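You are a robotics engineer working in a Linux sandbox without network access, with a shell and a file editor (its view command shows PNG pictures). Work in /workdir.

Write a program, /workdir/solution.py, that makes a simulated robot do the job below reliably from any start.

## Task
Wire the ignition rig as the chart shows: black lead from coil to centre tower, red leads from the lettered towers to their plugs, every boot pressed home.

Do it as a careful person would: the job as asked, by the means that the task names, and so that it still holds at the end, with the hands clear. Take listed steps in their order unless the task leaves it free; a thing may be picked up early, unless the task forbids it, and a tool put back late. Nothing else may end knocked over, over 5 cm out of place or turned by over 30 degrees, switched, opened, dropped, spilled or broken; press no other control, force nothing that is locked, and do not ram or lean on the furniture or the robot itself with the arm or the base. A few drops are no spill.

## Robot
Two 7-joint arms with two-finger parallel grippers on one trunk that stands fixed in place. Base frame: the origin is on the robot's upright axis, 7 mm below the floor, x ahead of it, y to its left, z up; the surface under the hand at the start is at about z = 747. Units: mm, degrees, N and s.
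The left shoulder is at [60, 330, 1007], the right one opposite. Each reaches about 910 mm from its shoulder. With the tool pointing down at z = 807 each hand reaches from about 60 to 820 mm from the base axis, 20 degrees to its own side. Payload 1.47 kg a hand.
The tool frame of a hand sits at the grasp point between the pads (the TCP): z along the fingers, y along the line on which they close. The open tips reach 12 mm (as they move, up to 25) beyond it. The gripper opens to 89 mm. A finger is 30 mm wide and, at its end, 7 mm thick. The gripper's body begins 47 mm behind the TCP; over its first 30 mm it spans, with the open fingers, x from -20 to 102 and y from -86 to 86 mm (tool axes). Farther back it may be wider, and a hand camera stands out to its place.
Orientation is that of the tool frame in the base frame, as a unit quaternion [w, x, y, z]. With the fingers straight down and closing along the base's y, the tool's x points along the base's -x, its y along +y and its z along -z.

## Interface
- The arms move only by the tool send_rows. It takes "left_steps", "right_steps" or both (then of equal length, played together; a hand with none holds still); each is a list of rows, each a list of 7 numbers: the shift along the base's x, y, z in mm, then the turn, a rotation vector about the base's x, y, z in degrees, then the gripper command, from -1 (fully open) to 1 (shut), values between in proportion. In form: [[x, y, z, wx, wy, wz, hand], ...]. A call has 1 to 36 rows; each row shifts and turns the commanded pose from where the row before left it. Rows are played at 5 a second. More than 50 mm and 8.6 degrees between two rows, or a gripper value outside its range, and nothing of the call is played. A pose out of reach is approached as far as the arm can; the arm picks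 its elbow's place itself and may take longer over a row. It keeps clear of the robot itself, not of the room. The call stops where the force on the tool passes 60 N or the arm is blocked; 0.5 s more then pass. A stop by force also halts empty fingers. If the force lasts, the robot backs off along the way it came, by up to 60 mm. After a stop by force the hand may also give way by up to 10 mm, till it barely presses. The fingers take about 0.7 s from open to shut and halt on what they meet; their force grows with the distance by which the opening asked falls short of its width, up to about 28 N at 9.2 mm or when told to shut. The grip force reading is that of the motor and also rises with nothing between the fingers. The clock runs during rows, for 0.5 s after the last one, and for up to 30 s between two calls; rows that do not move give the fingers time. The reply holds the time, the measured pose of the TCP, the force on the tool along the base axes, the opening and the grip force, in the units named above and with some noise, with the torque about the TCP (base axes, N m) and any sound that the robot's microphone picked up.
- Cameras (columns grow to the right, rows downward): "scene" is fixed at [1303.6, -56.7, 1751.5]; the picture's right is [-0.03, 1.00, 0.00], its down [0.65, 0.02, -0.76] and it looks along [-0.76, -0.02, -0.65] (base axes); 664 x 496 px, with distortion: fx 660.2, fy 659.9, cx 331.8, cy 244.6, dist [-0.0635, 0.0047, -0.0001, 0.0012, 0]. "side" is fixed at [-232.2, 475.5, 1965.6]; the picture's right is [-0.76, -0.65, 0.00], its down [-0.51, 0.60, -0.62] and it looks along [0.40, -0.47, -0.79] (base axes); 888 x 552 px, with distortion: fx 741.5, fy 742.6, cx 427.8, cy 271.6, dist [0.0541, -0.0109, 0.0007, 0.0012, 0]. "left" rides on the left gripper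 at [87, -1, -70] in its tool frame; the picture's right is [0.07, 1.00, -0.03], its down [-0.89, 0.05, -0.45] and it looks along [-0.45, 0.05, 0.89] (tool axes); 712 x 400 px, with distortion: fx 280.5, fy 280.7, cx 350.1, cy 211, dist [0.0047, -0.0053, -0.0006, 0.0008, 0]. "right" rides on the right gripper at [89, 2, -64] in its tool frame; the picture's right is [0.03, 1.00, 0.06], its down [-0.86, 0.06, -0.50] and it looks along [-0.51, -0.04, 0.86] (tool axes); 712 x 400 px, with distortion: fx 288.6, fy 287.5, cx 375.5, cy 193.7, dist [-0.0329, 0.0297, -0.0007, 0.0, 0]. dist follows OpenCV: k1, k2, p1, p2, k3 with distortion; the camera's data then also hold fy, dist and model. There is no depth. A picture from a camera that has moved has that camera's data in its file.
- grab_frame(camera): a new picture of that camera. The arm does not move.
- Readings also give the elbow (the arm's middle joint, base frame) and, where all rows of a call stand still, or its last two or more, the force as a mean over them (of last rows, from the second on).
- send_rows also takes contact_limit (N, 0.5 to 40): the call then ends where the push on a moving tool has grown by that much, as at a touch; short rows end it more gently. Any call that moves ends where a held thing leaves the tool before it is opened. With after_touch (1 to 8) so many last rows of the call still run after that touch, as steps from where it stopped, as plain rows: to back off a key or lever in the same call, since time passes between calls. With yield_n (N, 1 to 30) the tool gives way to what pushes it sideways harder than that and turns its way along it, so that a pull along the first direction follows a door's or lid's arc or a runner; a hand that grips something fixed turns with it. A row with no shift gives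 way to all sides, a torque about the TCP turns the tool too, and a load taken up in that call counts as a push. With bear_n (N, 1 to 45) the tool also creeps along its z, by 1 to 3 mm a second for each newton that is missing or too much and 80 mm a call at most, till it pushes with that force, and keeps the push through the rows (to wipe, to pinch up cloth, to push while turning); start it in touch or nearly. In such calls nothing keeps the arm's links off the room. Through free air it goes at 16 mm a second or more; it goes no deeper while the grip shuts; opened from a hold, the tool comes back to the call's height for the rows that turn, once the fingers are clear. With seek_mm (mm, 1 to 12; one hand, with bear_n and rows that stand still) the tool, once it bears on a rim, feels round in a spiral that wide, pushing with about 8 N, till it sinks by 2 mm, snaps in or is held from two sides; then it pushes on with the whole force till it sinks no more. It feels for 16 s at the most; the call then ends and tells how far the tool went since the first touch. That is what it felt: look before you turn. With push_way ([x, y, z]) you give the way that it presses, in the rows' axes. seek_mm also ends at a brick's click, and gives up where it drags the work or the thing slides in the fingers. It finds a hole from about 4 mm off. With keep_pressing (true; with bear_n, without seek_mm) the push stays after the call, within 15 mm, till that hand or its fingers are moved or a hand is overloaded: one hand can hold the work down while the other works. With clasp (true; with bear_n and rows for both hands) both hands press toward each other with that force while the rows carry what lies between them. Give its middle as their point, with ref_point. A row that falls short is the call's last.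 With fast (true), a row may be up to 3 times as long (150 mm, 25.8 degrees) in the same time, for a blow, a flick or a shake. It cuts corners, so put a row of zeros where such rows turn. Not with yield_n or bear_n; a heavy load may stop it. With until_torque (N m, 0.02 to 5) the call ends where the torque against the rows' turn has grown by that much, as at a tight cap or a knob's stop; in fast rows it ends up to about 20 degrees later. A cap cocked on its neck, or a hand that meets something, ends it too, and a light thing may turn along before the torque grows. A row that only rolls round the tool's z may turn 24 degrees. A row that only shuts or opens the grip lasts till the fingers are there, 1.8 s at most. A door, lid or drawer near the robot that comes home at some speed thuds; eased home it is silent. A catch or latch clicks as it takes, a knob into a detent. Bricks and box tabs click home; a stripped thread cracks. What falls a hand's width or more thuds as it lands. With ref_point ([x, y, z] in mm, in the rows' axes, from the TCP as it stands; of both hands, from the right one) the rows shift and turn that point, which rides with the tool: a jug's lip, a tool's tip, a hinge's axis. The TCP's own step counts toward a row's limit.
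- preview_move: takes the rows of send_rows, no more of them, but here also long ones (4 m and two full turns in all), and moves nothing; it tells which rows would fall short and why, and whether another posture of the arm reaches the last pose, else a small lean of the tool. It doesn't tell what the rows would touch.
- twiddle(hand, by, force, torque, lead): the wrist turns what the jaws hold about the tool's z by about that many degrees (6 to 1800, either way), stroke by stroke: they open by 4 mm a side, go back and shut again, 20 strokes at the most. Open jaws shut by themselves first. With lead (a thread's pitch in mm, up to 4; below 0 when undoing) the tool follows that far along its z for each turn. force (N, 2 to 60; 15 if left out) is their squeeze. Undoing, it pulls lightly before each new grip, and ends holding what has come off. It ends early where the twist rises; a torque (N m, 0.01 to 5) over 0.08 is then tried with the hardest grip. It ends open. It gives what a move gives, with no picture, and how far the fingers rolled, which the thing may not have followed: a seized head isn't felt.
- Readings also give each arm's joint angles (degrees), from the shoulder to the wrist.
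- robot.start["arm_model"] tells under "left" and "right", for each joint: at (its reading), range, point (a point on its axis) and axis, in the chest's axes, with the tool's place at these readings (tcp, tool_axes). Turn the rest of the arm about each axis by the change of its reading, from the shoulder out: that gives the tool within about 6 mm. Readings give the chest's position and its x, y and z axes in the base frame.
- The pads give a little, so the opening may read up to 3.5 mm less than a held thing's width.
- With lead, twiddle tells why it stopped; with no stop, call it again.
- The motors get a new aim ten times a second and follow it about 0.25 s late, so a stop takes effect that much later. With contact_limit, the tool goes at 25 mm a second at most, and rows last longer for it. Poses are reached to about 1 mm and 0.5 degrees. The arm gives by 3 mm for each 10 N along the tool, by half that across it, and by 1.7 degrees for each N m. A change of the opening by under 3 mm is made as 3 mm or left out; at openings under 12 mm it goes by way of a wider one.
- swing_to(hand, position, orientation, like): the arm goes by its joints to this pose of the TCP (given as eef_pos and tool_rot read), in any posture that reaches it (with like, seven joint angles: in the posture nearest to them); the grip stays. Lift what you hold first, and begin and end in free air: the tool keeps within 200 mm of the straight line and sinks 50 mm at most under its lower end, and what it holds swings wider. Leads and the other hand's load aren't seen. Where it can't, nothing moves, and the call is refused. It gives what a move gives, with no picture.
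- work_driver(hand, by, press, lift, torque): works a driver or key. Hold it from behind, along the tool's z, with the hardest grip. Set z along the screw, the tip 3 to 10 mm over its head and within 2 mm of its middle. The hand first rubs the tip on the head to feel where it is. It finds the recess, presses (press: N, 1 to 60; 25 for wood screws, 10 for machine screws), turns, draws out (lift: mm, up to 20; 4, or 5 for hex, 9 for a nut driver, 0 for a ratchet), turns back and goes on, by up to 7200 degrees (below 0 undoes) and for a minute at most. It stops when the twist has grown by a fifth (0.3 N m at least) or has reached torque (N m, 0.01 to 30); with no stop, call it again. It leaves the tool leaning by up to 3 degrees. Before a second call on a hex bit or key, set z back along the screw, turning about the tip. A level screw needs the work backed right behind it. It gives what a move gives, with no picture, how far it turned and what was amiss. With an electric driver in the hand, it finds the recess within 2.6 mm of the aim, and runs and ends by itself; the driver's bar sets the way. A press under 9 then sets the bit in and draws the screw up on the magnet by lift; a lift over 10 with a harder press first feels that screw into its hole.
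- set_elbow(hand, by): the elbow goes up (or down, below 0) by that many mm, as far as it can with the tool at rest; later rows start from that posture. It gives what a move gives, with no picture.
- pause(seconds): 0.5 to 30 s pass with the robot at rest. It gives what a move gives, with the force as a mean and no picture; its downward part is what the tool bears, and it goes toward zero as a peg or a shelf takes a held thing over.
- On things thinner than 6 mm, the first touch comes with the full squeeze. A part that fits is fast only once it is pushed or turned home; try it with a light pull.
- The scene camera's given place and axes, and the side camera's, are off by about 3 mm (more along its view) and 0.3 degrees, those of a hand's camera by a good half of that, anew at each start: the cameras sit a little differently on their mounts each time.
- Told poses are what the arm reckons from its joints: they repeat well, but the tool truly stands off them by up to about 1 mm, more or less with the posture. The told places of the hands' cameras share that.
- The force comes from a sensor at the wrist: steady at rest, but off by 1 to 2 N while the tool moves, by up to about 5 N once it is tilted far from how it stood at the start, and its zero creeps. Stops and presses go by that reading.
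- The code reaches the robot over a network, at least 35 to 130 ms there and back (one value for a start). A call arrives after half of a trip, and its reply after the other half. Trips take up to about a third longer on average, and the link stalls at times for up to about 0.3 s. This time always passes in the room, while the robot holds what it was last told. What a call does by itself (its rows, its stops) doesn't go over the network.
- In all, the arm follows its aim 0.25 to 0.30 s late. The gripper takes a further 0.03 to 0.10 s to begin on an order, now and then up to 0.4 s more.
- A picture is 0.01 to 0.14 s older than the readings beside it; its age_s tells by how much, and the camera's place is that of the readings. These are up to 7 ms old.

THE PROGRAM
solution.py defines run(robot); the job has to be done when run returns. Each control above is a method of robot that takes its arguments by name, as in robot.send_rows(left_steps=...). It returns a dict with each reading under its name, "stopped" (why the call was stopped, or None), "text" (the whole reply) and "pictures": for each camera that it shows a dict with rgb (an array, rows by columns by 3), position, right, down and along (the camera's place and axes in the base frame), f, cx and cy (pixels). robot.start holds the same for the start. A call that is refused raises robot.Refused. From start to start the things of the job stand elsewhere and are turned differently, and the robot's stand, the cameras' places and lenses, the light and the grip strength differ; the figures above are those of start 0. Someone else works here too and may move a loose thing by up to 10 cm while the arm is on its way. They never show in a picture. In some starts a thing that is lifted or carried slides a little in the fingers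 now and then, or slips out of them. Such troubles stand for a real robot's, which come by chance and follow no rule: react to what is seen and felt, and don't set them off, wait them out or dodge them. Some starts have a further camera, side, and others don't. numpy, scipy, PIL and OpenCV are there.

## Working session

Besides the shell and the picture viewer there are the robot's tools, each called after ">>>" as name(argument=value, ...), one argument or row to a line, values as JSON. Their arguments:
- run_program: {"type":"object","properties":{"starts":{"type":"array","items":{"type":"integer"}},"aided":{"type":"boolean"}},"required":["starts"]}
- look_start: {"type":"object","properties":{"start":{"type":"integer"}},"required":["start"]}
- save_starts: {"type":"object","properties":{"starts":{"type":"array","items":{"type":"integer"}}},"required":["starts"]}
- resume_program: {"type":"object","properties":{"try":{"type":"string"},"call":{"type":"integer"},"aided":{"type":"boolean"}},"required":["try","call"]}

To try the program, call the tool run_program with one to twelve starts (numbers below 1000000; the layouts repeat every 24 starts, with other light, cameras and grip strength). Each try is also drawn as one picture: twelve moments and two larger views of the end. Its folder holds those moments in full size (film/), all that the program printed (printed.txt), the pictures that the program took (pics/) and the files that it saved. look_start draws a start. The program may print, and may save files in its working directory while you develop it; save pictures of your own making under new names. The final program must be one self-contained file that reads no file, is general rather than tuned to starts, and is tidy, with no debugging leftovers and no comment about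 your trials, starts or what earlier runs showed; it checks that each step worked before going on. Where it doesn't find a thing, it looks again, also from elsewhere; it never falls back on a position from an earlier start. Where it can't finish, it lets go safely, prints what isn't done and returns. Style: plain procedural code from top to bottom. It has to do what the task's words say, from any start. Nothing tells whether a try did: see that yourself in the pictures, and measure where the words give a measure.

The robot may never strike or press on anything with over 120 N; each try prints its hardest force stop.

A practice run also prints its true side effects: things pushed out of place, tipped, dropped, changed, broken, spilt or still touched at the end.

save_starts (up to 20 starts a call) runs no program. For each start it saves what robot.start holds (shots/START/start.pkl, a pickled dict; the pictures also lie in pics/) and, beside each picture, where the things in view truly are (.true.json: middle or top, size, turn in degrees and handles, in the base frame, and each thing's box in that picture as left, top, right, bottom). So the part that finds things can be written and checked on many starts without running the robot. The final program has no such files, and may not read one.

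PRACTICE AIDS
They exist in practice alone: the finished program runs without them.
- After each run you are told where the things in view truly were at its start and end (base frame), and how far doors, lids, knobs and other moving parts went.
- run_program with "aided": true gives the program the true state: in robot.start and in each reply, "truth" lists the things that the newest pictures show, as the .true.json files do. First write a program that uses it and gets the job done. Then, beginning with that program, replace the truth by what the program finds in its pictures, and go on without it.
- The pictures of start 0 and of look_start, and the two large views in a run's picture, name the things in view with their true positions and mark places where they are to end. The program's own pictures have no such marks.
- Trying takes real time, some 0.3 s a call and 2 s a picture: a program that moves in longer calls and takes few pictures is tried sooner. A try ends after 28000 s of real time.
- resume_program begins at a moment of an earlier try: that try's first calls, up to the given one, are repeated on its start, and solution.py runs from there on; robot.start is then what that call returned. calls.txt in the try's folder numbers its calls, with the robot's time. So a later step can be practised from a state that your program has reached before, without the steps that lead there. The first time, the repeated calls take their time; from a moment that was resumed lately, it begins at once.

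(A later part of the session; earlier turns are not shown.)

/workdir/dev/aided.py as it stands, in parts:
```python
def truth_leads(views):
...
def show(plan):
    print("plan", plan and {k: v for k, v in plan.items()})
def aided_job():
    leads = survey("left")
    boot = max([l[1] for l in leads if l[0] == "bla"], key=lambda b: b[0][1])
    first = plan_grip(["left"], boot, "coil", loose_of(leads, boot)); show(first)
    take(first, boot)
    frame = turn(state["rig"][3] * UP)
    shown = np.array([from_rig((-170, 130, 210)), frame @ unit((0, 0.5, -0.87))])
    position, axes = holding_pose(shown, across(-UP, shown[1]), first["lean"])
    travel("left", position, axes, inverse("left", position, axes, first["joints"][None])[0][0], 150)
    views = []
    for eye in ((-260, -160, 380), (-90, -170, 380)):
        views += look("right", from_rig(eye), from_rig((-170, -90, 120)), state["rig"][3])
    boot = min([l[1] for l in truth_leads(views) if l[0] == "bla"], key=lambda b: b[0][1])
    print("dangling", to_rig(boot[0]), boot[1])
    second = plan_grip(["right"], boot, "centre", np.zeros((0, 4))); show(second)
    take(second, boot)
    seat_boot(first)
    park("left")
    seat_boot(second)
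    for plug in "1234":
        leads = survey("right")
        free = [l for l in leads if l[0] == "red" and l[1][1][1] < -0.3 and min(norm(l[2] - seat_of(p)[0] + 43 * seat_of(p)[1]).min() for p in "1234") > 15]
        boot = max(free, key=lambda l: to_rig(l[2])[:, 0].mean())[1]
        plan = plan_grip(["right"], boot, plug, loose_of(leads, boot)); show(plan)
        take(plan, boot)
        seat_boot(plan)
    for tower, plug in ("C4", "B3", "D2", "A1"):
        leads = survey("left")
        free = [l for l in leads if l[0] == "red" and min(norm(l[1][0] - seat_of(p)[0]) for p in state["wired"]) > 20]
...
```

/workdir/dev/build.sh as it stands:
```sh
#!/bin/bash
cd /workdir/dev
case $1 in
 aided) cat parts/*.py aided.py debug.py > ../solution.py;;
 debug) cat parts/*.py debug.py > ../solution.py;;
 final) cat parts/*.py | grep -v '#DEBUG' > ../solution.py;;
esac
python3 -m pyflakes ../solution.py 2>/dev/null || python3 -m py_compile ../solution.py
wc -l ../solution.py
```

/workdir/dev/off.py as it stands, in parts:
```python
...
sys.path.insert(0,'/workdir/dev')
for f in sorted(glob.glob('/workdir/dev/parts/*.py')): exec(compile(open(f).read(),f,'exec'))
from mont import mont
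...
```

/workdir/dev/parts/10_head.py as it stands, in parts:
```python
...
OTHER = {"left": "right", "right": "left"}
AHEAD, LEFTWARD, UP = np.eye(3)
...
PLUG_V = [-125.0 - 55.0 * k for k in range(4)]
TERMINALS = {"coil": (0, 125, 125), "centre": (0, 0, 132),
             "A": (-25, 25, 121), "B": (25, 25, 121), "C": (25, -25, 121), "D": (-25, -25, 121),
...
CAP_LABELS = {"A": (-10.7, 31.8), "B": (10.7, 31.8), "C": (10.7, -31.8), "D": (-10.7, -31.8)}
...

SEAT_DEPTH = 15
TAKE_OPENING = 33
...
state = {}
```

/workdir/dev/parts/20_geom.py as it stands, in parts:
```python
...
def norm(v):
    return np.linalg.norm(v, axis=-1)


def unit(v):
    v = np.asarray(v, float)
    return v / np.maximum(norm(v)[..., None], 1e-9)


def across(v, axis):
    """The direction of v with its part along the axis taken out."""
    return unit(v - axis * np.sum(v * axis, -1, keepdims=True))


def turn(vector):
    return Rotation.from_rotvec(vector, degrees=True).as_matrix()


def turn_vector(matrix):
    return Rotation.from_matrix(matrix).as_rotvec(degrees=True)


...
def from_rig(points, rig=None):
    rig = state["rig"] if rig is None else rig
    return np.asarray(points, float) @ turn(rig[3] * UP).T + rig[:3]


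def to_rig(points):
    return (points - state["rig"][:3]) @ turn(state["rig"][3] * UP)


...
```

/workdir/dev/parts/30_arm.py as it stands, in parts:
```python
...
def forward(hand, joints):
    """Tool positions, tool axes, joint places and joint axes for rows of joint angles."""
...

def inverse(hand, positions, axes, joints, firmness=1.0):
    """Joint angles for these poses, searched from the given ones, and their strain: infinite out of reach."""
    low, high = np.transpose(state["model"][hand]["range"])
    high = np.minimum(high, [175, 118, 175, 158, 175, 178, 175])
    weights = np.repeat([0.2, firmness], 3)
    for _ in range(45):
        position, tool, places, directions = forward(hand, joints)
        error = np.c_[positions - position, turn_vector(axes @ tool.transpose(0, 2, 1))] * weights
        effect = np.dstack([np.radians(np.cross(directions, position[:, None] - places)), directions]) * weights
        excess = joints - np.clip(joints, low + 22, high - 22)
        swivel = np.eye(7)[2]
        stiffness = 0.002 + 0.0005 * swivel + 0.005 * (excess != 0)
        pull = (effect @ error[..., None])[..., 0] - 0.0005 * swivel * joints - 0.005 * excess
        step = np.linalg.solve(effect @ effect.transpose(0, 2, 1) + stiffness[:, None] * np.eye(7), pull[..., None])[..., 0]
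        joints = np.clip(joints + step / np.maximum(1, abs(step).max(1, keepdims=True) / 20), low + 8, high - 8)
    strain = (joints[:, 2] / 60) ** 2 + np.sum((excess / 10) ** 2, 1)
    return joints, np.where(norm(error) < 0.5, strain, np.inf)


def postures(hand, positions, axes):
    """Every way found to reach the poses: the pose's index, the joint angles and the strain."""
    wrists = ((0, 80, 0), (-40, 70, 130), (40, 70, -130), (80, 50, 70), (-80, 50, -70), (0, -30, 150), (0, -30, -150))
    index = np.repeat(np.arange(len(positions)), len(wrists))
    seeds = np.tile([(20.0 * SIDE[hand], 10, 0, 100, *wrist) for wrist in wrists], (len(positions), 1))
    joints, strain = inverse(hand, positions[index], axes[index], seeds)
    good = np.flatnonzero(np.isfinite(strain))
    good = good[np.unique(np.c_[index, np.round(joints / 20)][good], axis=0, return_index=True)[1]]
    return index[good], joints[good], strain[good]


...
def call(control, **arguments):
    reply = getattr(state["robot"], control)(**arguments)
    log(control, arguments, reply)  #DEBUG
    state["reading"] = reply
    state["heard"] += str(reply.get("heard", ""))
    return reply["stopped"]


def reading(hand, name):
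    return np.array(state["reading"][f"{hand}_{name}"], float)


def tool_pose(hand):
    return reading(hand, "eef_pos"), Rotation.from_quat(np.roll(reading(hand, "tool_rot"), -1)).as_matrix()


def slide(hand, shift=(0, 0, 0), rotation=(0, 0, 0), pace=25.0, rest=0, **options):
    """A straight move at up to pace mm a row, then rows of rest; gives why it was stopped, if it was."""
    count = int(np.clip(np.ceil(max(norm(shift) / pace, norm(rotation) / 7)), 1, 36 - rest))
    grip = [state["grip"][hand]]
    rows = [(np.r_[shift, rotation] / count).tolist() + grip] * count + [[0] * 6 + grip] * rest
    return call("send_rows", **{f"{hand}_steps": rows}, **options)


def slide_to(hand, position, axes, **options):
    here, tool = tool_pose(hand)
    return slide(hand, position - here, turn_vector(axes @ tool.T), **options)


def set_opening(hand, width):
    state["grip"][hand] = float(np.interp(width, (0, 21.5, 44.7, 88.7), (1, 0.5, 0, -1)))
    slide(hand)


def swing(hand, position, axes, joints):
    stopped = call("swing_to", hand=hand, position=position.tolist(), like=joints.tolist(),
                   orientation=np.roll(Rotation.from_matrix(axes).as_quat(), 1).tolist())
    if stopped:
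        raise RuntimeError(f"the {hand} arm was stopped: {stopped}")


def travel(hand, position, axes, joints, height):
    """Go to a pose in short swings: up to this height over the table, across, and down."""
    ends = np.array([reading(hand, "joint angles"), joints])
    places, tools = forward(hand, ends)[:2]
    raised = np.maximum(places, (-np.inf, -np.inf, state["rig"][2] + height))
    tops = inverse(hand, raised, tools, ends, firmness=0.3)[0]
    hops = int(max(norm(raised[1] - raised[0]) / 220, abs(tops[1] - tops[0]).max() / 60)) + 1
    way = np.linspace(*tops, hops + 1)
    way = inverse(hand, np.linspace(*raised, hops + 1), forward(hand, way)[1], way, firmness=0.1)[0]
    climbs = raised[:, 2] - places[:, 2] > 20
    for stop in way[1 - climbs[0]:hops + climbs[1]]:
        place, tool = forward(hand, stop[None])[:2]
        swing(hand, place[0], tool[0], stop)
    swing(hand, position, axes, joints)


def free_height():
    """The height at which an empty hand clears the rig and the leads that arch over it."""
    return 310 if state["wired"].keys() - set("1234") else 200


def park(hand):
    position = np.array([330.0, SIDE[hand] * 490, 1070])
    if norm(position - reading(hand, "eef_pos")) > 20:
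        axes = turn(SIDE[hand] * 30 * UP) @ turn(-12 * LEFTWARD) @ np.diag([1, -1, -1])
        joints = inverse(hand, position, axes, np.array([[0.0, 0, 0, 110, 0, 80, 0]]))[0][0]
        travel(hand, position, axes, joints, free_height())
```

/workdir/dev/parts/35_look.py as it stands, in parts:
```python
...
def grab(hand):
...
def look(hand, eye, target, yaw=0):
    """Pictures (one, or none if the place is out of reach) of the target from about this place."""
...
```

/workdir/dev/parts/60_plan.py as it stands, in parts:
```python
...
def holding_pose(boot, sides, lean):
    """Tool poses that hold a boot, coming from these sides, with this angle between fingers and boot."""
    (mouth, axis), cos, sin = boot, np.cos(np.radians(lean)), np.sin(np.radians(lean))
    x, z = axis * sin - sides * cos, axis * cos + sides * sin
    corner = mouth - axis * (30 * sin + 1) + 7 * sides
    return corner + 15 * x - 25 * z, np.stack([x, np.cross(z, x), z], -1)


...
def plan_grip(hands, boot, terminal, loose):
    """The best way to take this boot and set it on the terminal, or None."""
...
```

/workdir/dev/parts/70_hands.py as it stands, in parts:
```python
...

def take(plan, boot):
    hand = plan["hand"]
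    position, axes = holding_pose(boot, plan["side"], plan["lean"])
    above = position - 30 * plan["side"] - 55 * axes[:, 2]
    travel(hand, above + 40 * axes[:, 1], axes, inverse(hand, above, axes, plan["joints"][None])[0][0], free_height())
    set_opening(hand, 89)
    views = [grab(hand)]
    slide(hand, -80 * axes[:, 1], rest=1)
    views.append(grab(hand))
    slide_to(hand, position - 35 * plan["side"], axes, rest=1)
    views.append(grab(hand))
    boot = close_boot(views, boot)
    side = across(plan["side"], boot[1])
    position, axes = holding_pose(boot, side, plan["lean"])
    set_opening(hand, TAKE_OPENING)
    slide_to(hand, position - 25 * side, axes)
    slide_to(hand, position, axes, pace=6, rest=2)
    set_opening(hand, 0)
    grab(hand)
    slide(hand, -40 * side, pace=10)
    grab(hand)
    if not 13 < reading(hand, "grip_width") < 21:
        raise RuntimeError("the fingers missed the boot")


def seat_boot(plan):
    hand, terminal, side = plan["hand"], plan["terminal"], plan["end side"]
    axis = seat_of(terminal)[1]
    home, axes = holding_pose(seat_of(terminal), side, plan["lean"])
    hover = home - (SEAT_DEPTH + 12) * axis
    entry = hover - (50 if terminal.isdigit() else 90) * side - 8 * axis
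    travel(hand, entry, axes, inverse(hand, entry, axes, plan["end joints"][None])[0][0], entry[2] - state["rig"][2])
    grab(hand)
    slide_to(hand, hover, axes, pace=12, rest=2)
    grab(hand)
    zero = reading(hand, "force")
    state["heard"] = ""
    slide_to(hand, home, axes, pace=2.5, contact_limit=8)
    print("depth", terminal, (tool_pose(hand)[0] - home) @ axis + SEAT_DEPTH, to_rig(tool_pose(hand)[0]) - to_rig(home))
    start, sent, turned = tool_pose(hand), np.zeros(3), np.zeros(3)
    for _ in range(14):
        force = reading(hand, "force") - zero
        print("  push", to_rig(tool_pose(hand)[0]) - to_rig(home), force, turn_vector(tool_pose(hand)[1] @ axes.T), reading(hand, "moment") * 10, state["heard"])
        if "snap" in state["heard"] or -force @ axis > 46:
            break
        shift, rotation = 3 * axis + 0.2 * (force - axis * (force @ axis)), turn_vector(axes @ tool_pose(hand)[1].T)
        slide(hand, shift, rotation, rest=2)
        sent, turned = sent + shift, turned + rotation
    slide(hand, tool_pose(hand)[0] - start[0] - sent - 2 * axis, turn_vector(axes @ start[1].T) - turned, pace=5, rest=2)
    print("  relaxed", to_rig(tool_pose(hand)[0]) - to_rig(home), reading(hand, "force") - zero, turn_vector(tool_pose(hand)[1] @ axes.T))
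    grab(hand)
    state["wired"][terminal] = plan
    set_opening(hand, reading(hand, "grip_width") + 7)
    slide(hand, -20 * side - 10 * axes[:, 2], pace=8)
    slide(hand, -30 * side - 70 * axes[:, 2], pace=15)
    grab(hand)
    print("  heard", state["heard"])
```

View /workdir/v/a.png

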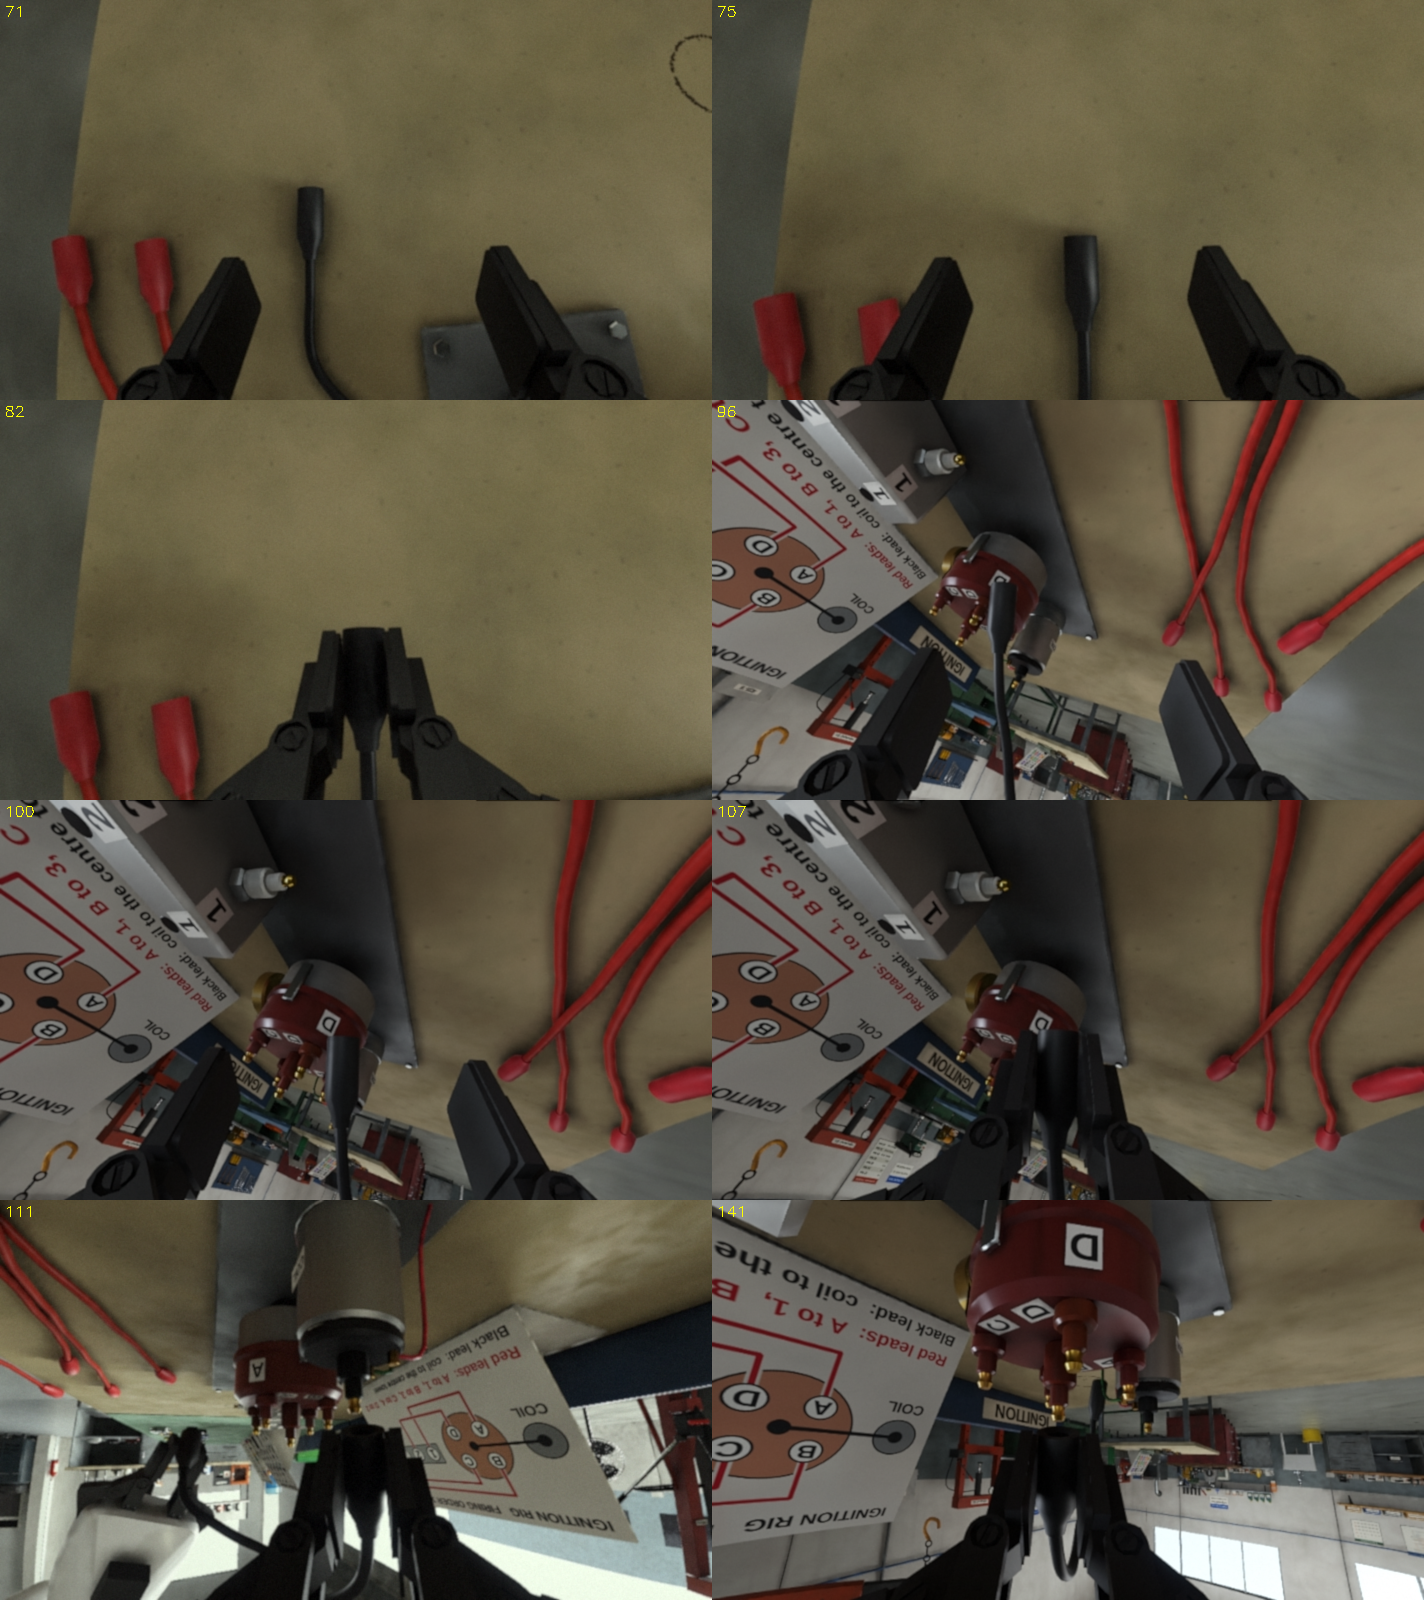

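```bash
cd /workdir/dev; python3 - <<'E'
def sub(f,a,b):
    s=open(f).read(); assert a in s,(f,a); open(f,'w').write(s.replace(a,b))
f='parts/30_arm.py'
s=open(f).read()
i=s.index('def inverse'); j=s.index('def postures')
s=s[:i]+'''def inverse(hand, positions, axes, seeds, rough=False):
    """Joint angles for these poses and their strain, infinite out of reach. Rough ones stay near the seeds."""
    low, high = np.transpose(state["model"][hand]["range"])
    high = np.minimum(high, [175, 118, 175, 158, 175, 178, 175])
    weights, anchor = ([0.1, 0.1, 0.3, 0.3, 0.3, 0.3], 0.05) if rough else ([0.2, 0.2, 0.2, 1, 1, 1], 0)
    joints, swivel = np.atleast_2d(seeds), 0.0005 * np.eye(7)[2]
    for _ in range(45):
        position, tool, places, directions = forward(hand, joints)
        error = np.c_[positions - position, turn_vector(axes @ tool.transpose(0, 2, 1))] * weights
        effect = np.dstack([np.radians(np.cross(directions, position[:, None] - places)), directions]) * weights
        excess = joints - np.clip(joints, low + 22, high - 22)
        pull = (effect @ error[..., None])[..., 0] - swivel * joints - 0.005 * excess - anchor * (joints - seeds)
        stiffness = (0.002 + anchor + swivel + 0.005 * (excess != 0))[:, None] * np.eye(7)
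        step = np.linalg.solve(effect @ effect.transpose(0, 2, 1) + stiffness, pull[..., None])[..., 0]
        joints = np.clip(joints + step / np.maximum(1, abs(step).max(1, keepdims=True) / 20), low + 8, high - 8)
    strain = (joints[:, 2] / 60) ** 2 + (joints[:, 4] / 120) ** 4 + np.sum((excess / 10) ** 2, 1)
    return joints, np.where(norm(error) < 0.5, strain, np.inf)


'''+s[j:]
open(f,'w').write(s)
sub(f,'firmness=0.3','rough=True'); sub(f,'firmness=0.1','rough=True')
sub(f,'''    ends = np.array([reading(hand, "joint angles"), joints])''','''    joints = inverse(hand, position, axes, like)[0][0]
    ends = np.array([reading(hand, "joint angles"), joints])''')
sub(f,'def travel(hand, position, axes, joints, height)','def travel(hand, position, axes, like, height=0)')
sub(f,'''        joints = inverse(hand, position, axes, np.array([[0.0, 0, 0, 110, 0, 80, 0]]))[0][0]
        travel(hand, position, axes, joints, free_height())''','''        travel(hand, position, axes, np.array([0.0, 0, 0, 110, 0, 80, 0]), free_height())''')
f='parts/70_hands.py'
s=open(f).read()
i=s.index('def take'); j=s.index('    boot = close_boot')
s=s[:i]+'''def close_views(hand, boot, like):
    """Two pictures of a boot from close above it."""
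    middle, axis = boot[0] - 20 * boot[1], boot[1]
    along = unit(across(-UP, axis) - UP)
    down = across(-axis, along)
    right = np.cross(down, along)
    seat, camera_axes = state["camera"][hand]
    axes = np.column_stack([right, down, along]) @ camera_axes
    travel(hand, middle - 195 * along + 45 * right - axes @ seat, axes, like, free_height())
    set_opening(hand, 89)
    views = [grab(hand)]
    slide(hand, -90 * right, rest=1)
    return views + [grab(hand)]


def take(plan, boot):
    hand = plan["hand"]
    views = close_views(hand, boot, plan["joints"])
'''+s[j:]
open(f,'w').write(s)
sub(f,'slide_to(hand, position - 25 * side, axes)','travel(hand, position - 40 * side, axes, plan["joints"])')
sub(f,'''(50 if terminal.isdigit() else 90) * side - 8 * axis
    travel(hand, entry, axes, inverse(hand, entry, axes, plan["end joints"][None])[0][0], entry''','''(50 if terminal.isdigit() else 80 if terminal in CAP_LABELS else 0) * side - 12 * axis
    travel(hand, entry, axes, plan["end joints"], entry''')
f='aided.py'
s=open(f).read()
i=s.index('    frame = turn'); j=s.index('    for plug in')
s=s[:i]+'''    frame = turn(state["rig"][3] * UP)
    for place, axis in (((-190, 250, 290), (0, 1, -0.3)), ((-200, 140, 145), (0, 0.5, -0.87))):
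        shown = np.array([from_rig(place), frame @ unit(axis)])
        travel("left", *holding_pose(shown, across(-UP, shown[1]), first["lean"]), reading("left", "joint angles"))
    views = []
    for eye in ((-260, -190, 340), (-110, -190, 340)):
        views += look("right", from_rig(eye), from_rig((-190, -80, 60)), state["rig"][3] - 70)
    boot = min([l[1] for l in truth_leads(views) if l[0] == "bla"], key=lambda b: b[0][1])
    print("dangling", to_rig(boot[0]), boot[1])
    second = plan_grip(["right"], boot, "centre", np.zeros((0, 4))); show(second)
    take(second, boot)
    travel("right", *holding_pose([from_rig((-120, -20, 150)), -UP], second["end side"], second["lean"]), second["end joints"])
    seat_boot(first)
    park("left")
    seat_boot(second)
'''+s[j:]
s=s.replace('''print("plan", plan and {k: v for k, v in plan.items()})''','''print("plan", *(np.round(v, 1) if not isinstance(v, str) else v for v in (plan or {}).values()))''')
open(f,'w').write(s)
E
./build.sh aided
```

```text
733 ../solution.py
```

>>> run_program(
  starts=[2,4,15,6],
  aided=true,
)

```text
start 2: the program ran to its end; ended at 144 s after 109 calls; force stops 0; side effects: ig black lead a is still touched; ig black lead b is still touched; picture: runs/009_start2/film.png
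truly, at the start (base frame, mm): black ignition lead middle [521.0, 42.0, 739.0]; black lead boot middle [508.0, 186.0, 743.0], turned 0.0 degrees; black lead boot middle [508.0, -98.0, 743.0], turned -23.0 degrees; red ignition lead middle [334.0, -38.0, 739.0]; red lead boot middle [349.0, 217.0, 743.0], turned -5.0 degrees; red lead boot middle [298.0, -290.0, 743.0], turned -13.0 degrees; red ignition lead middle [369.0, -49.0, 739.0]; red lead boot middle [379.0, 205.0, 743.0], turned 1.0 degrees; red lead boot middle [332.0, -301.0, 743.0], turned -6.0 degrees; red ignition lead middle [398.0, -118.0, 739.0]; red lead boot middle [409.0, 138.0, 743.0], turned -3.0 degrees; red lead boot middle [382.0, -373.0, 743.0], turned -3.0 degrees; red ignition lead middle [427.0, -133.0, 739.0]; red lead boot middle [486.0, 112.0, 743.0], turned -26.0 degrees; red lead boot middle [437.0, -383.0, 743.0], turned 20.0 degrees; wiring chart middle [871.0, -241.0, 873.0], turned -98.0 degrees
truly, at the end (base frame, mm): black ignition lead middle [431.0, 43.0, 922.0]; black lead boot middle [430.0, 161.0, 899.0], turned -72.0 degrees; black lead boot middle [426.0, -73.0, 845.0], turned -40.0 degrees; red ignition lead middle [334.0, -38.0, 739.0]; red lead boot middle [349.0, 217.0, 743.0], turned -5.0 degrees; red lead boot middle [298.0, -290.0, 743.0], turned -13.0 degrees; red ignition lead middle [369.0, -49.0, 739.0]; red lead boot middle [379.0, 205.0, 743.0], turned 1.0 degrees; red lead boot middle [332.0, -301.0, 743.0], turned -6.0 degrees; red ignition lead middle [398.0, -118.0, 739.0]; red lead boot middle [409.0, 138.0, 743.0], turned -3.0 degrees; red lead boot middle [382.0, -373.0, 743.0], turned -3.0 degrees; red ignition lead middle [427.0, -133.0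, 739.0]; red lead boot middle [486.0, 112.0, 743.0], turned -26.0 degrees; red lead boot middle [437.0, -383.0, 743.0], turned 20.0 degrees

start 4: the program ran to its end; ended at 190 s after 146 calls; force stops 0; side effects: none; picture: runs/009_start4/film.png
truly, at the start (base frame, mm): black ignition lead middle [605.0, 152.0, 755.0]; black lead boot middle [597.0, 297.0, 759.0], turned -11.0 degrees; black lead boot middle [606.0, 6.0, 759.0], turned -13.0 degrees; red ignition lead middle [359.0, -111.0, 753.0]; red lead boot middle [422.0, 138.0, 759.0], turned -19.0 degrees; red lead boot middle [328.0, -366.0, 759.0], turned 3.0 degrees; red ignition lead middle [460.0, 49.0, 754.0]; red lead boot middle [419.0, 300.0, 759.0], turned 10.0 degrees; red lead boot middle [431.0, -201.0, 759.0], turned -21.0 degrees; red ignition lead middle [477.0, -94.0, 756.0]; red lead boot middle [538.0, 156.0, 760.0], turned -27.0 degrees; red lead boot middle [428.0, -347.0, 759.0], turned -10.0 degrees; red ignition lead middle [514.0, 29.0, 754.0]; red lead boot middle [482.0, 284.0, 759.0], turned 5.0 degrees; red lead boot middle [538.0, -228.0, 759.0], turned 5.0 degrees
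truly, at the end (base frame, mm): black ignition lead middle [711.0, 87.0, 971.0]; black lead boot middle [713.0, 146.0, 888.0], turned -46.0 degrees; black lead boot middle [700.0, 22.0, 897.0], turned -26.0 degrees; red ignition lead middle [359.0, -111.0, 753.0]; red lead boot middle [422.0, 138.0, 759.0], turned -19.0 degrees; red lead boot middle [328.0, -366.0, 759.0], turned 3.0 degrees; red ignition lead middle [460.0, 49.0, 754.0]; red lead boot middle [419.0, 300.0, 759.0], turned 10.0 degrees; red lead boot middle [431.0, -201.0, 759.0], turned -21.0 degrees; red ignition lead middle [477.0, -94.0, 756.0]; red lead boot middle [538.0, 156.0, 760.0], turned -27.0 degrees; red lead boot middle [428.0, -347.0, 759.0], turned -10.0 degrees; red ignition lead middle [514.0, 29.0, 754.0]; red lead boot middle [482.0, 284.0, 759.0], turned 5.0 degrees; red lead boot middle [538.0, -228.0, 759.0], turned 5.0 degrees

start 15: the program ran to its end; ended at 396 s after 309 calls; force stops 0; side effects: ig red0 lead b is still touched; picture: runs/009_start15/film.png
truly, at the start (base frame, mm): black ignition lead middle [432.0, 83.0, 749.0]; black lead boot middle [406.0, 231.0, 751.0], turned 13.0 degrees; black lead boot middle [448.0, -67.0, 751.0], turned 170.0 degrees; red ignition lead middle [262.0, -56.0, 745.0]; red lead boot middle [268.0, 201.0, 750.0], turned -1.0 degrees; red lead boot middle [232.0, -308.0, 750.0], turned -29.0 degrees; red ignition lead middle [298.0, 50.0, 745.0]; red lead boot middle [305.0, 307.0, 750.0], turned -2.0 degrees; red lead boot middle [288.0, -207.0, 750.0], turned -1.0 degrees; red ignition lead middle [334.0, -15.0, 745.0]; red lead boot middle [328.0, 242.0, 750.0], turned 1.0 degrees; red lead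 boot middle [336.0, -272.0, 750.0], turned 1.0 degrees; red ignition lead middle [424.0, 127.0, 745.0]; red lead boot middle [465.0, 381.0, 750.0], turned -10.0 degrees; red lead boot middle [382.0, -127.0, 750.0], turned -9.0 degrees; wiring chart middle [761.0, -187.0, 883.0], turned -96.0 degrees
truly, at the end (base frame, mm): black ignition lead middle [554.0, 165.0, 961.0]; black lead boot middle [547.0, 223.0, 878.0], turned -6.0 degrees; black lead boot middle [547.0, 99.0, 887.0], turned -93.0 degrees; red ignition lead middle [360.0, -80.0, 788.0]; red lead boot middle [265.0, 145.0, 750.0], turned -174.0 degrees; red lead boot middle [352.0, -243.0, 839.0], turned -129.0 degrees; red ignition lead middle [344.0, 23.0, 759.0]; red lead boot middle [284.0, 263.0, 750.0], turned -1.0 degrees; red lead boot middle [507.0, -136.0, 790.0], turned 106.0 degrees; red ignition lead middle [346.0, 59.0, 756.0]; red lead boot middle [323.0, 295.0, 750.0], turned -14.0 degrees; red lead boot middle [508.0, -81.0, 790.0], turned 99.0 degrees; red ignition lead middle [401.0, 143.0, 756.0]; red lead boot middle [457.0, 375.0, 750.0], turned -30.0 degrees; red lead boot middle [507.0, -26.0, 791.0], turned 92.0 degrees; wiring chart middle [761.0, -187.0, 883.0], turned -96.0 degrees

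start 6: the program ran to its end; ended at 484 s after 389 calls; force stops 0; side effects: ig red0 lead a is still touched; picture: runs/009_start6/film.png
truly, at the start (base frame, mm): black ignition lead middle [457.0, 3.0, 743.0]; black lead boot middle [494.0, 148.0, 741.0], turned 166.0 degrees; black lead boot middle [437.0, -146.0, 741.0], turned -8.0 degrees; red ignition lead middle [347.0, 7.0, 737.0]; red lead boot middle [321.0, 261.0, 741.0], turned 2.0 degrees; red lead boot middle [379.0, -246.0, 741.0], turned 2.0 degrees; red ignition lead middle [449.0, 25.0, 737.0]; red lead boot middle [387.0, 272.0, 741.0], turned 12.0 degrees; red lead boot middle [530.0, -217.0, 741.0], turned 24.0 degrees; red ignition lead middle [418.0, -168.0, 737.0]; red lead boot middle [373.0, 84.0, 741.0], turned 10.0 degrees; red lead boot middle [458.0, -420.0, 741.0], turned 10.0 degrees; red ignition lead middle [442.0, -71.0, 737.0]; red lead boot middle [379.0, 176.0, 741.0], turned 14.0 degrees; red lead boot middle [493.0, -321.0, 741.0], turned 8.0 degrees
truly, at the end (base frame, mm): black ignition lead middle [578.0, 95.0, 948.0]; black lead boot middle [576.0, 156.0, 867.0], turned -174.0 degrees; black lead boot middle [589.0, 33.0, 874.0], turned 40.0 degrees; red ignition lead middle [445.0, -161.0, 830.0]; red lead boot middle [410.0, 35.0, 886.0], turned 18.0 degrees; red lead boot middle [586.0, -259.0, 782.0], turned 99.0 degrees; red ignition lead middle [422.0, 57.0, 749.0]; red lead boot middle [394.0, 299.0, 741.0], turned -7.0 degrees; red lead boot middle [569.0, -95.0, 783.0], turned 97.0 degrees; red ignition lead middle [406.0, -73.0, 749.0]; red lead boot middle [341.0, 159.0, 741.0], turned 1.0 degrees; red lead boot middle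 [580.0, -205.0, 783.0], turned 98.0 degrees; red ignition lead middle [415.0, -9.0, 748.0]; red lead boot middle [368.0, 229.0, 741.0], turned 0.0 degrees; red lead boot middle [575.0, -150.0, 782.0], turned 98.0 degrees
```

```bash
cd /workdir; cat > dev/pr.sh <<'E'
#!/bin/bash
# pr.sh runprefix [grep -v pattern]
for d in /workdir/runs/$1*; do echo "== ${d##*/}"; grep -v '^ *$' $d/printed.txt | grep -v '\^\^\|robot_link\|self._answer\|raise Refused\|plain_run\|^    [a-z]\|^       ' | grep -v "${2:-zzzz}" | sed 's/array//g; s/np.float64//g; s/File "solution.py", //' | cut -c1-220; done
E
chmod +x dev/pr.sh; dev/pr.sh 009 'push.*] $'; for s in 2 4 15 6; do tail -n 2 runs/009_start$s/moves.txt | cut -c1-180; echo; done; grep -A12 'depth 2' runs/009_start6/printed.txt
```

```text
== 009_start15
rig [545.3  98.7 739.3  -0.7] 0.61026603 96 {'left': ([ 0. ,  2.8,  1.6, -0. ,  0.1, -0.1]), 'right': ([ 1.4,  3. ,  2. , -0. , -0.2,  0. ])}
plan 2.2 left 45 [-0.1 -0.1 -1. ] [ 30.4  26.7  -0.  119.8 -24.8  72.1 149.1] coil [ 0.4 -0.9  0. ] [ -3.9   6.4  -0.1 133.1  66.4  47.2  57.3]
dangling [-213.   -90.5   47.8] [ 0.1 -0.6 -0.8]
plan 1.0 right 45 [ 1.   0.3 -0.1] [ 74.7  14.3   0.7 136.3 -67.7  56.6 -82.1] centre [0.7 0.7 0. ] [  39.    22.1   -4.4  125.4  -33.1  -14.4 -153.2]
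depth coil 7.258972477471389 [ 0.4 -1.1  7.7]
  push [ 0.5 -1.4  5. ] [-3.1 -0.9  9.9] [ 0.  -0.3  0.1] [-1.9 -0.2 -1.4] snap
  relaxed [ 0.9 -1.5  5.3] [ 5.5 -1.8 -5.9] [ 0.3  0.5 -0.2]
  heard snap
depth centre 4.658972477471366 [ 1.  -0.5 10.3]
  push [ 1.2 -0.4  6.7] [-0.7 -1.  10. ] [ 0.  -0.1  0.3] [ 0.3 -1.2 -0.6] snap
  relaxed [ 1.4 -0.1  6.9] [ 1.5 -0.2 -3.6] [-0.4  0.4  0.2]
  heard snap
plan 2.2 right 85 [-0.1  0.  -1. ] [ 30.6  10.8   0.3 139.8   1.8  38.4 129.4] 1 [ 0.  0. -1.] [ 34.2  24.    0.4 113.9  -4.9  38.1  38.9]
depth 1 8.918211161867557 [-6.1  0.1  0.1]
  push [-3.  0.  0.] [-10.5  -1.9   2.5] [-0.2  0.1 -0. ] [-0.4  1.4 -0.5] snap
  relaxed [-3.3 -0.2 -0.1] [ 4.8  1.8 -3.1] [ 0.4 -0.6 -0.1]
  heard snap
plan 7.0 right 70 [-0.3  0.  -1. ] [ 19.2   4.8   1.  148.1 -18.2  49.5 122.2] 2 [ 0.  0. -1.] [ 29.   14.8   0.3 132.2 -33.2  18.4  60.3]
depth 2 4.2017129460123055 [-10.8  -0.1   0.2]
  push [-1.8 -0.5  1.2] [-15.3  -0.7   4.9] [ 0.1  0.5 -0.5] [-1.2  4.4 -0.9] snap
  relaxed [-2.1 -0.6  1. ] [ 3.8  0.9 -1.3] [ 0. -0. -0.]
  heard snap
plan 9.0 right 70 [-0.4  0.  -0.9] [ 31.1   8.    0.6 144.5  -7.   57.  123.2] 3 [-0.  -0.1 -1. ] [ 25.8  12.3   0.2 134.3 -40.9  23.8  61.7]
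depth 3 -1.0846450946770752 [-16.1   0.7   0.4]
  push [-2.5  0.6  1.8] [-13.8  -0.9   3.7] [-0.   0.6 -0.1] [-0.5  4.6 -1. ] snap
  relaxed [-2.8  0.5  1.7] [ 3.   0.7 -3. ] [ 0.1 -0.3 -0. ]
  heard snap
plan 11.4 right 70 [-0.1  0.1 -1. ] [  67.9   28.   -57.4  143.7 -160.6  -41.5  -68.3] 4 [-0.  -0.1 -1. ] [ 17.1   8.9   1.4 139.6 -43.3  19.8  57.4]
Traceback (most recent call last):
Refused: it found no way there; nothing moved
END clock 395.4 cpu 11 wired ['coil', 'centre', '1', '2', '3']
== 009_start2
rig [620.9  18.2 733.4  -3.9] 0.58376855 102 {'left': ([2.2, 2.6, 0.5, 0.1, 0. , 0.2]), 'right': ([-0.5,  1.2,  2. ,  0. , -0.2,  0. ])}
plan 2.1 left 45 [ 0.  0. -1.] [ 34.2  39.   -0.1 101.9 -36.   73.7 148.3] coil [ 0.4 -0.9  0. ] [  8.1  19.   -0.  118.1  71.9  38.   66.3]
dangling [-161.7 -100.5   75.4] [-0.2 -0.6 -0.8]
plan 0.9 right 45 [ 0.8  0.4 -0.5] [  41.     6.     0.3  136.2  -44.1   33.4 -147.1] centre [0.8 0.7 0. ] [  10.9   27.1   11.3  117.8  -56.3  -12.4 -142.4]
Traceback (most recent call last):
Refused: it found no way there; nothing moved
END clock 143.5 cpu 8 wired []
== 009_start4
rig [698.8  22.6 748.8  -6.8] 0.65092903 85 {'left': ([ 1. ,  3.3, -1. ,  0.3,  0.1, -0.1]), 'right': ([-0.6,  1.5,  0.7,  0.2,  0.1,  0. ])}
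plan 2.0 left 45 [ 0.  0. -1.] [ 19.6  36.   -0.2 105.6 -52.6  61.2 135.6] coil [ 0.4 -0.9  0. ] [ 5.  31.9 -0.1 96.5 60.9 45.6 75.6]
dangling [-92.7 -46.6  37.8] [ 0.1 -0.4 -0.9]
plan 0.8 right 45 [ 0.5  0.8 -0.3] [ 32.9  26.6  -0.8 122.4  11.6  -0.1 131.6] centre [0.8 0.6 0. ] [ 28.5  32.5   4.9 101.5  56.6   2.5 117.7]
depth coil 4.2095712348929055 [-0.4 -0.3 10.8]
  push [-1.1 -0.1  3.5] [-1.3 -0.1 17.6] [-0.1 -0.3  0. ] [-3.6 -1.6 -0.9] snap
  relaxed [-0.8 -0.   3.5] [ 0.7 -1.3 -5.8] [-0.2  0.3 -0.1]
  heard snap
depth centre 4.2095712348929055 [ 0.6 -0.5 10.8]
  push [ 0.5 -0.3  5.5] [-3.2 -1.8 16. ] [-0.1 -0.1 -0.1] [ 3.2 -1.3  1. ] snap
  relaxed [ 0.8 -0.1  5.7] [ 3.2  1.3 -1.5] [-0.5  0.7  0. ]
  heard snap
Traceback (most recent call last):
Refused: it found no way there; nothing moved
END clock 189.5 cpu 8 wired ['coil', 'centre']
== 009_start6
rig [588.4  32.7 731.8   6. ] 0.6471986 110 {'left': ([ 1.6,  2.7,  0.6, -0.1, -0. ,  0.1]), 'right': ([ 0.9, -0.5,  2.2,  0.1,  0.1, -0.2])}
plan 8.3 left 45 [ 0.1 -0.  -1. ] [ 44.7  32.4  -4.1 115.3 -47.4  61.  154.4] coil [ 0.5 -0.9  0. ] [  8.4   9.9  -0.  130.7  77.9  35.4  61.4]
dangling [-200.8 -109.5   75.6] [ 0.  -0.6 -0.8]
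plan 1.1 right 45 [-0.2  0.8 -0.6] [ 30.4   1.8   0.2 137.1  13.6  43.3 100. ] centre [0.4 0.9 0. ] [ 30.2  21.4   0.2 114.7  79.6  24.7  74.5]
depth coil -1.219890675102306 [-0.6 -0.1 16.2]
  push [-0.6  2.3  3.3] [-1.4  1.2 12.6] [-0.  -0.4 -0.2] [-1.8 -0.9 -0.6] snap
  relaxed [-0.6  2.2  3.5] [ 0.8 -1.1 -4.5] [ 0.  -0.   0.1]
  heard snap
depth centre 6.280109324897694 [ 0.5 -0.1  8.7]
  push [ 0.1 -0.2  3.5] [-0.2  0.3 13.6] [-0.1 -0.1 -0.5] [ 3.5 -0.7 -0.3] snap
  relaxed [ 0.1 -0.2  3.6] [ 4.7  2.7 -3.6] [-0.   0.1 -0.6]
  heard snap
plan 7.0 right 85 [ 0.1  0.1 -1. ] [ 13.   19.8   0.2 133.4 -11.6  18.9  91.4] 1 [ 0.  0. -1.] [ 24.7  27.2   0.3 110.4  -2.9  37.7  21.3]
depth 1 1.2538808319897932 [-13.7  -0.7  -0. ]
  push [-0.7  0.1  2.3] [-14.6  -2.7   3.4] [-0.  -0.1 -0. ] [-0.3  3.   0. ] snap
  relaxed [-0.9 -0.   2.2] [ 4.2  1.7 -1.8] [ 0.1 -0.4 -0.1]
  heard snap
plan 1.9 right 85 [ 0.  0. -1.] [  1.6  15.6   0.2 136.9 -11.   27.2  93.1] 2 [ 0.  0. -1.] [ 19.2  24.8   0.3 114.4  -2.2  36.   15.2]
depth 2 9.254653650820995 [-5.7  0.1 -1.2]
  push [-1.4 -0.3 -1.3] [-12.6  -2.    3.4] [ 0.1  0.3 -0. ] [ 0.1  1.7 -0.3] snap
  relaxed [-1.7 -0.2 -1.4] [ 5.5  1.4 -4.4] [ 0.2 -0.5 -0.1]
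  heard snap
plan 2.4 right 85 [ 0.  0. -1.] [-13.8  12.    1.3 143.  -12.4  23.7  80.2] 3 [ 0.  0. -1.] [ 13.4  23.2   0.2 116.9  -1.3  34.9   8.8]
depth 3 9.430736416584693 [-5.6  0.1 -1.1]
  push [-1.2 -0.1 -1.2] [-12.6  -1.6   2.5] [ 0.1  0.1 -0.1] [ 0.   1.7 -0.2] snap
  relaxed [-1.3 -0.1 -1.2] [ 6.7  2.5 -4.7] [-0.1 -0.5  0.1]
  heard snap
plan 4.8 right 70 [ 0.  0. -1.] [ 20.8   5.6   2.2 149.6 -31.7  37.3 140.6] 4 [ 0.  0. -1.] [  6.7  17.3   0.7 133.   -4.    9.6   5.1]
depth 4 9.619132799279171 [-5.4  0.2 -1.2]
  push [-1.3 -0.1 -1.2] [-14.   -1.4   3.7] [ 0.  -0.1 -0.3] [ 0.3  2.  -0.1] snap
  relaxed [-1.5 -0.4 -1.3] [ 6.   1.7 -5. ] [ 0.3 -0.5  0.4]
  heard snap
plan 4.2 right 55 [ 0.  0. -1.] [  57.3   16.8    0.3  138.1   94.1   23.3 -132.5] C [0.5 0.9 0. ] [  11.5   38.     0.2  109.4  -74.8  -38.2 -140.6]
Traceback (most recent call last):
Refused: it found no way there; nothing moved
END clock 483.6 cpu 13 wired ['coil', 'centre', '1', '2', '3', '4']
105 t=142.0 send_rows right [0. 0. 0. 0. 0. 0.] {} -> [442.7, -60.4, 842.0] F[-0.4, -0.2, 0.4] w17.1 q[  32    5    9  137  -49   32 -143]  
107 t=143.5 send_rows right [-30.6 -16.9  19.4   0.    0.    0. ] {} -> [412.2, -77.3, 861.1] F[-0.2, -0.1, 0.2] w17.1 q[  32   -2   10  143  -45   33 -146]  

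144 t=187.0 swing_to right [ 23.4  -0.8   6.8 123.8  57.7   7.9 117.3] {} -> [599.9, -55.7, 1057.9] F[1.2, -1.1, 0.0] w25.7 q[ 23   0   6 123  57   7 117]  
145 t=189.5 swing_to right [32.9 22.1 -0.1 82.4 19.1 52.4 84.2] {} -> [604.0, 78.0, 1059.4] F[0.6, -0.5, 0.4] w25.7 q[31 22  2 82 17 52 85]  

307 t=393.6 swing_to right [  82.3   23.1  -77.5  138.1 -167.   -60.2  -67.9] {} -> [241.7, -310.3, 862.3] F[0.5, 0.3, -0.3] w18.2 q[  82   22  -77  138 -167  -59  -66]  
308 t=395.4 swing_to right [  52.3    3.5  -63.6  141.5 -141.2  -43.9  -31.4] {} -> [344.0, -250.5, 858.4] F[0.2, 0.3, -0.6] w18.2 q[  50    3  -61  141 -141  -44  -31]  

387 t=481.8 swing_to right [  54.3   -7.2    1.8  145.7   80.9   26.4 -117.4] {} -> [285.2, 77.8, 904.2] F[-0.1, -0.4, -0.4] w16.4 q[  53   -7    2  145   80   26 -116]  
388 t=483.6 swing_to right [  43.4   -3.6    7.3  146.9   30.     3.6 -120.6] {} -> [395.9, 31.4, 903.6] F[-0.7, 0.2, 0.1] w16.4 q[  45   -3    5  147   28    3 -119]  

depth 2 9.254653650820995 [-5.7  0.1 -1.2]
  push [-5.7  0.1 -1.2] [ 0.6  0.3 -1.1] [-0.   0.2 -0.1] [ 0.6 -0.1 -0.1] 
  push [-5.9  0.  -1.3] [-5.9 -2.   2.7] [-0.  -0.2 -0.1] [ 0.3  0.5 -0.2] 
  push [-5.6 -0.  -1.1] [-10.   -2.8   3.5] [-0.2  0.4  0.3] [ 0.   1.2 -0.5] 
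  push [-3.7 -0.2 -1.1] [-12.5  -2.3   3.3] [-0.   0.3 -0. ] [-0.1  1.6 -0.3] 
  push [-1.4 -0.3 -1.3] [-12.6  -2.    3.4] [ 0.1  0.3 -0. ] [ 0.1  1.7 -0.3] snap
  relaxed [-1.7 -0.2 -1.4] [ 5.5  1.4 -4.4] [ 0.2 -0.5 -0.1]
  heard snap
plan 2.4 right 85 [ 0.  0. -1.] [-13.8  12.    1.3 143.  -12.4  23.7  80.2] 3 [ 0.  0. -1.] [ 13.4  23.2   0.2 116.9  -1.3  34.9   8.8]
depth 3 9.430736416584693 [-5.6  0.1 -1.1]
  push [-5.6  0.1 -1.1] [ 1.4  0.3 -0.4] [-0.   0.4 -0.2] [ 0.5 -0.2 -0.1] 
  push [-5.7  0.2 -1.2] [-3.7 -0.2  0.6] [-0.3  0.3 -0.1] [ 0.4  0.3 -0.2] 
  push [-5.4 -0.  -1.2] [-11.5  -1.7   4.3] [-0.2  0.3  0.4] [ 0.2  1.1 -0.3] 
```

```bash
cd /workdir/dev; cat > ed.py <<'E'
import glob
def path(k): return (glob.glob(f'/workdir/dev/parts/{k}_*.py') or ['/workdir/dev/'+str(k)])[0]
def sub(k,a,b):
    f=path(k); s=open(f).read(); assert a in s,(f,a); open(f,'w').write(s.replace(a,b))
def between(k,a,b,new):
    f=path(k); s=open(f).read(); i=s.index(a); j=s.index(b,i) if b else len(s); open(f,'w').write(s[:i]+new+s[j:])
E
python3 - <<'E'
from ed import *
sub(30,'high = np.minimum(high, [175, 118, 175, 158, 175, 178, 175])','low[3] = STRAIGHT_ELBOW')
sub(10,'SEAT_DEPTH = 15','STRAIGHT_ELBOW = 23\nSEAT_DEPTH = 14')
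sub(10,'(0, 125, 125), "centre": (0, 0, 132)','(0, 125, 127), "centre": (0, 0, 135)')
sub(10,', 121)',', 124)')
sub(30,'(joints[:, 4] / 120) ** 4 +','(joints[:, 4] / 120) ** 4 + (joints[:, 5] < 10) +')
between(30,'def swing','    if stopped','''def swing(hand, position, axes, joints):
    try:
        stopped = call("swing_to", hand=hand, position=position.tolist(), like=joints.tolist(),
                       orientation=np.roll(Rotation.from_matrix(axes).as_quat(), 1).tolist())
    except state["robot"].Refused:
        print("REFUSED", hand, reading(hand, "eef_pos"), position, reading(hand, "joint angles"), joints, reading(OTHER[hand], "eef_pos"))  #DEBUG
        print({k: v for k, v in state["robot"].preview_move(**{hand + "_steps": [[*(position - tool_pose(hand)[0]), *turn_vector(axes @ tool_pose(hand)[1].T), 0]]}).items() if k == "text"})  #DEBUG
        stopped = slide_to(hand, position, axes)
        print("   rows:", stopped, tool_pose(hand)[0] - position, turn_vector(axes @ tool_pose(hand)[1].T), reading(hand, "joint angles"))  #DEBUG
        if norm(tool_pose(hand)[0] - position) > 30:
            stopped = "it found no way"
''')
sub(70,'- sent - 2 * axis','- sent')
E
./build.sh aided
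```

```text
742 ../solution.py
```

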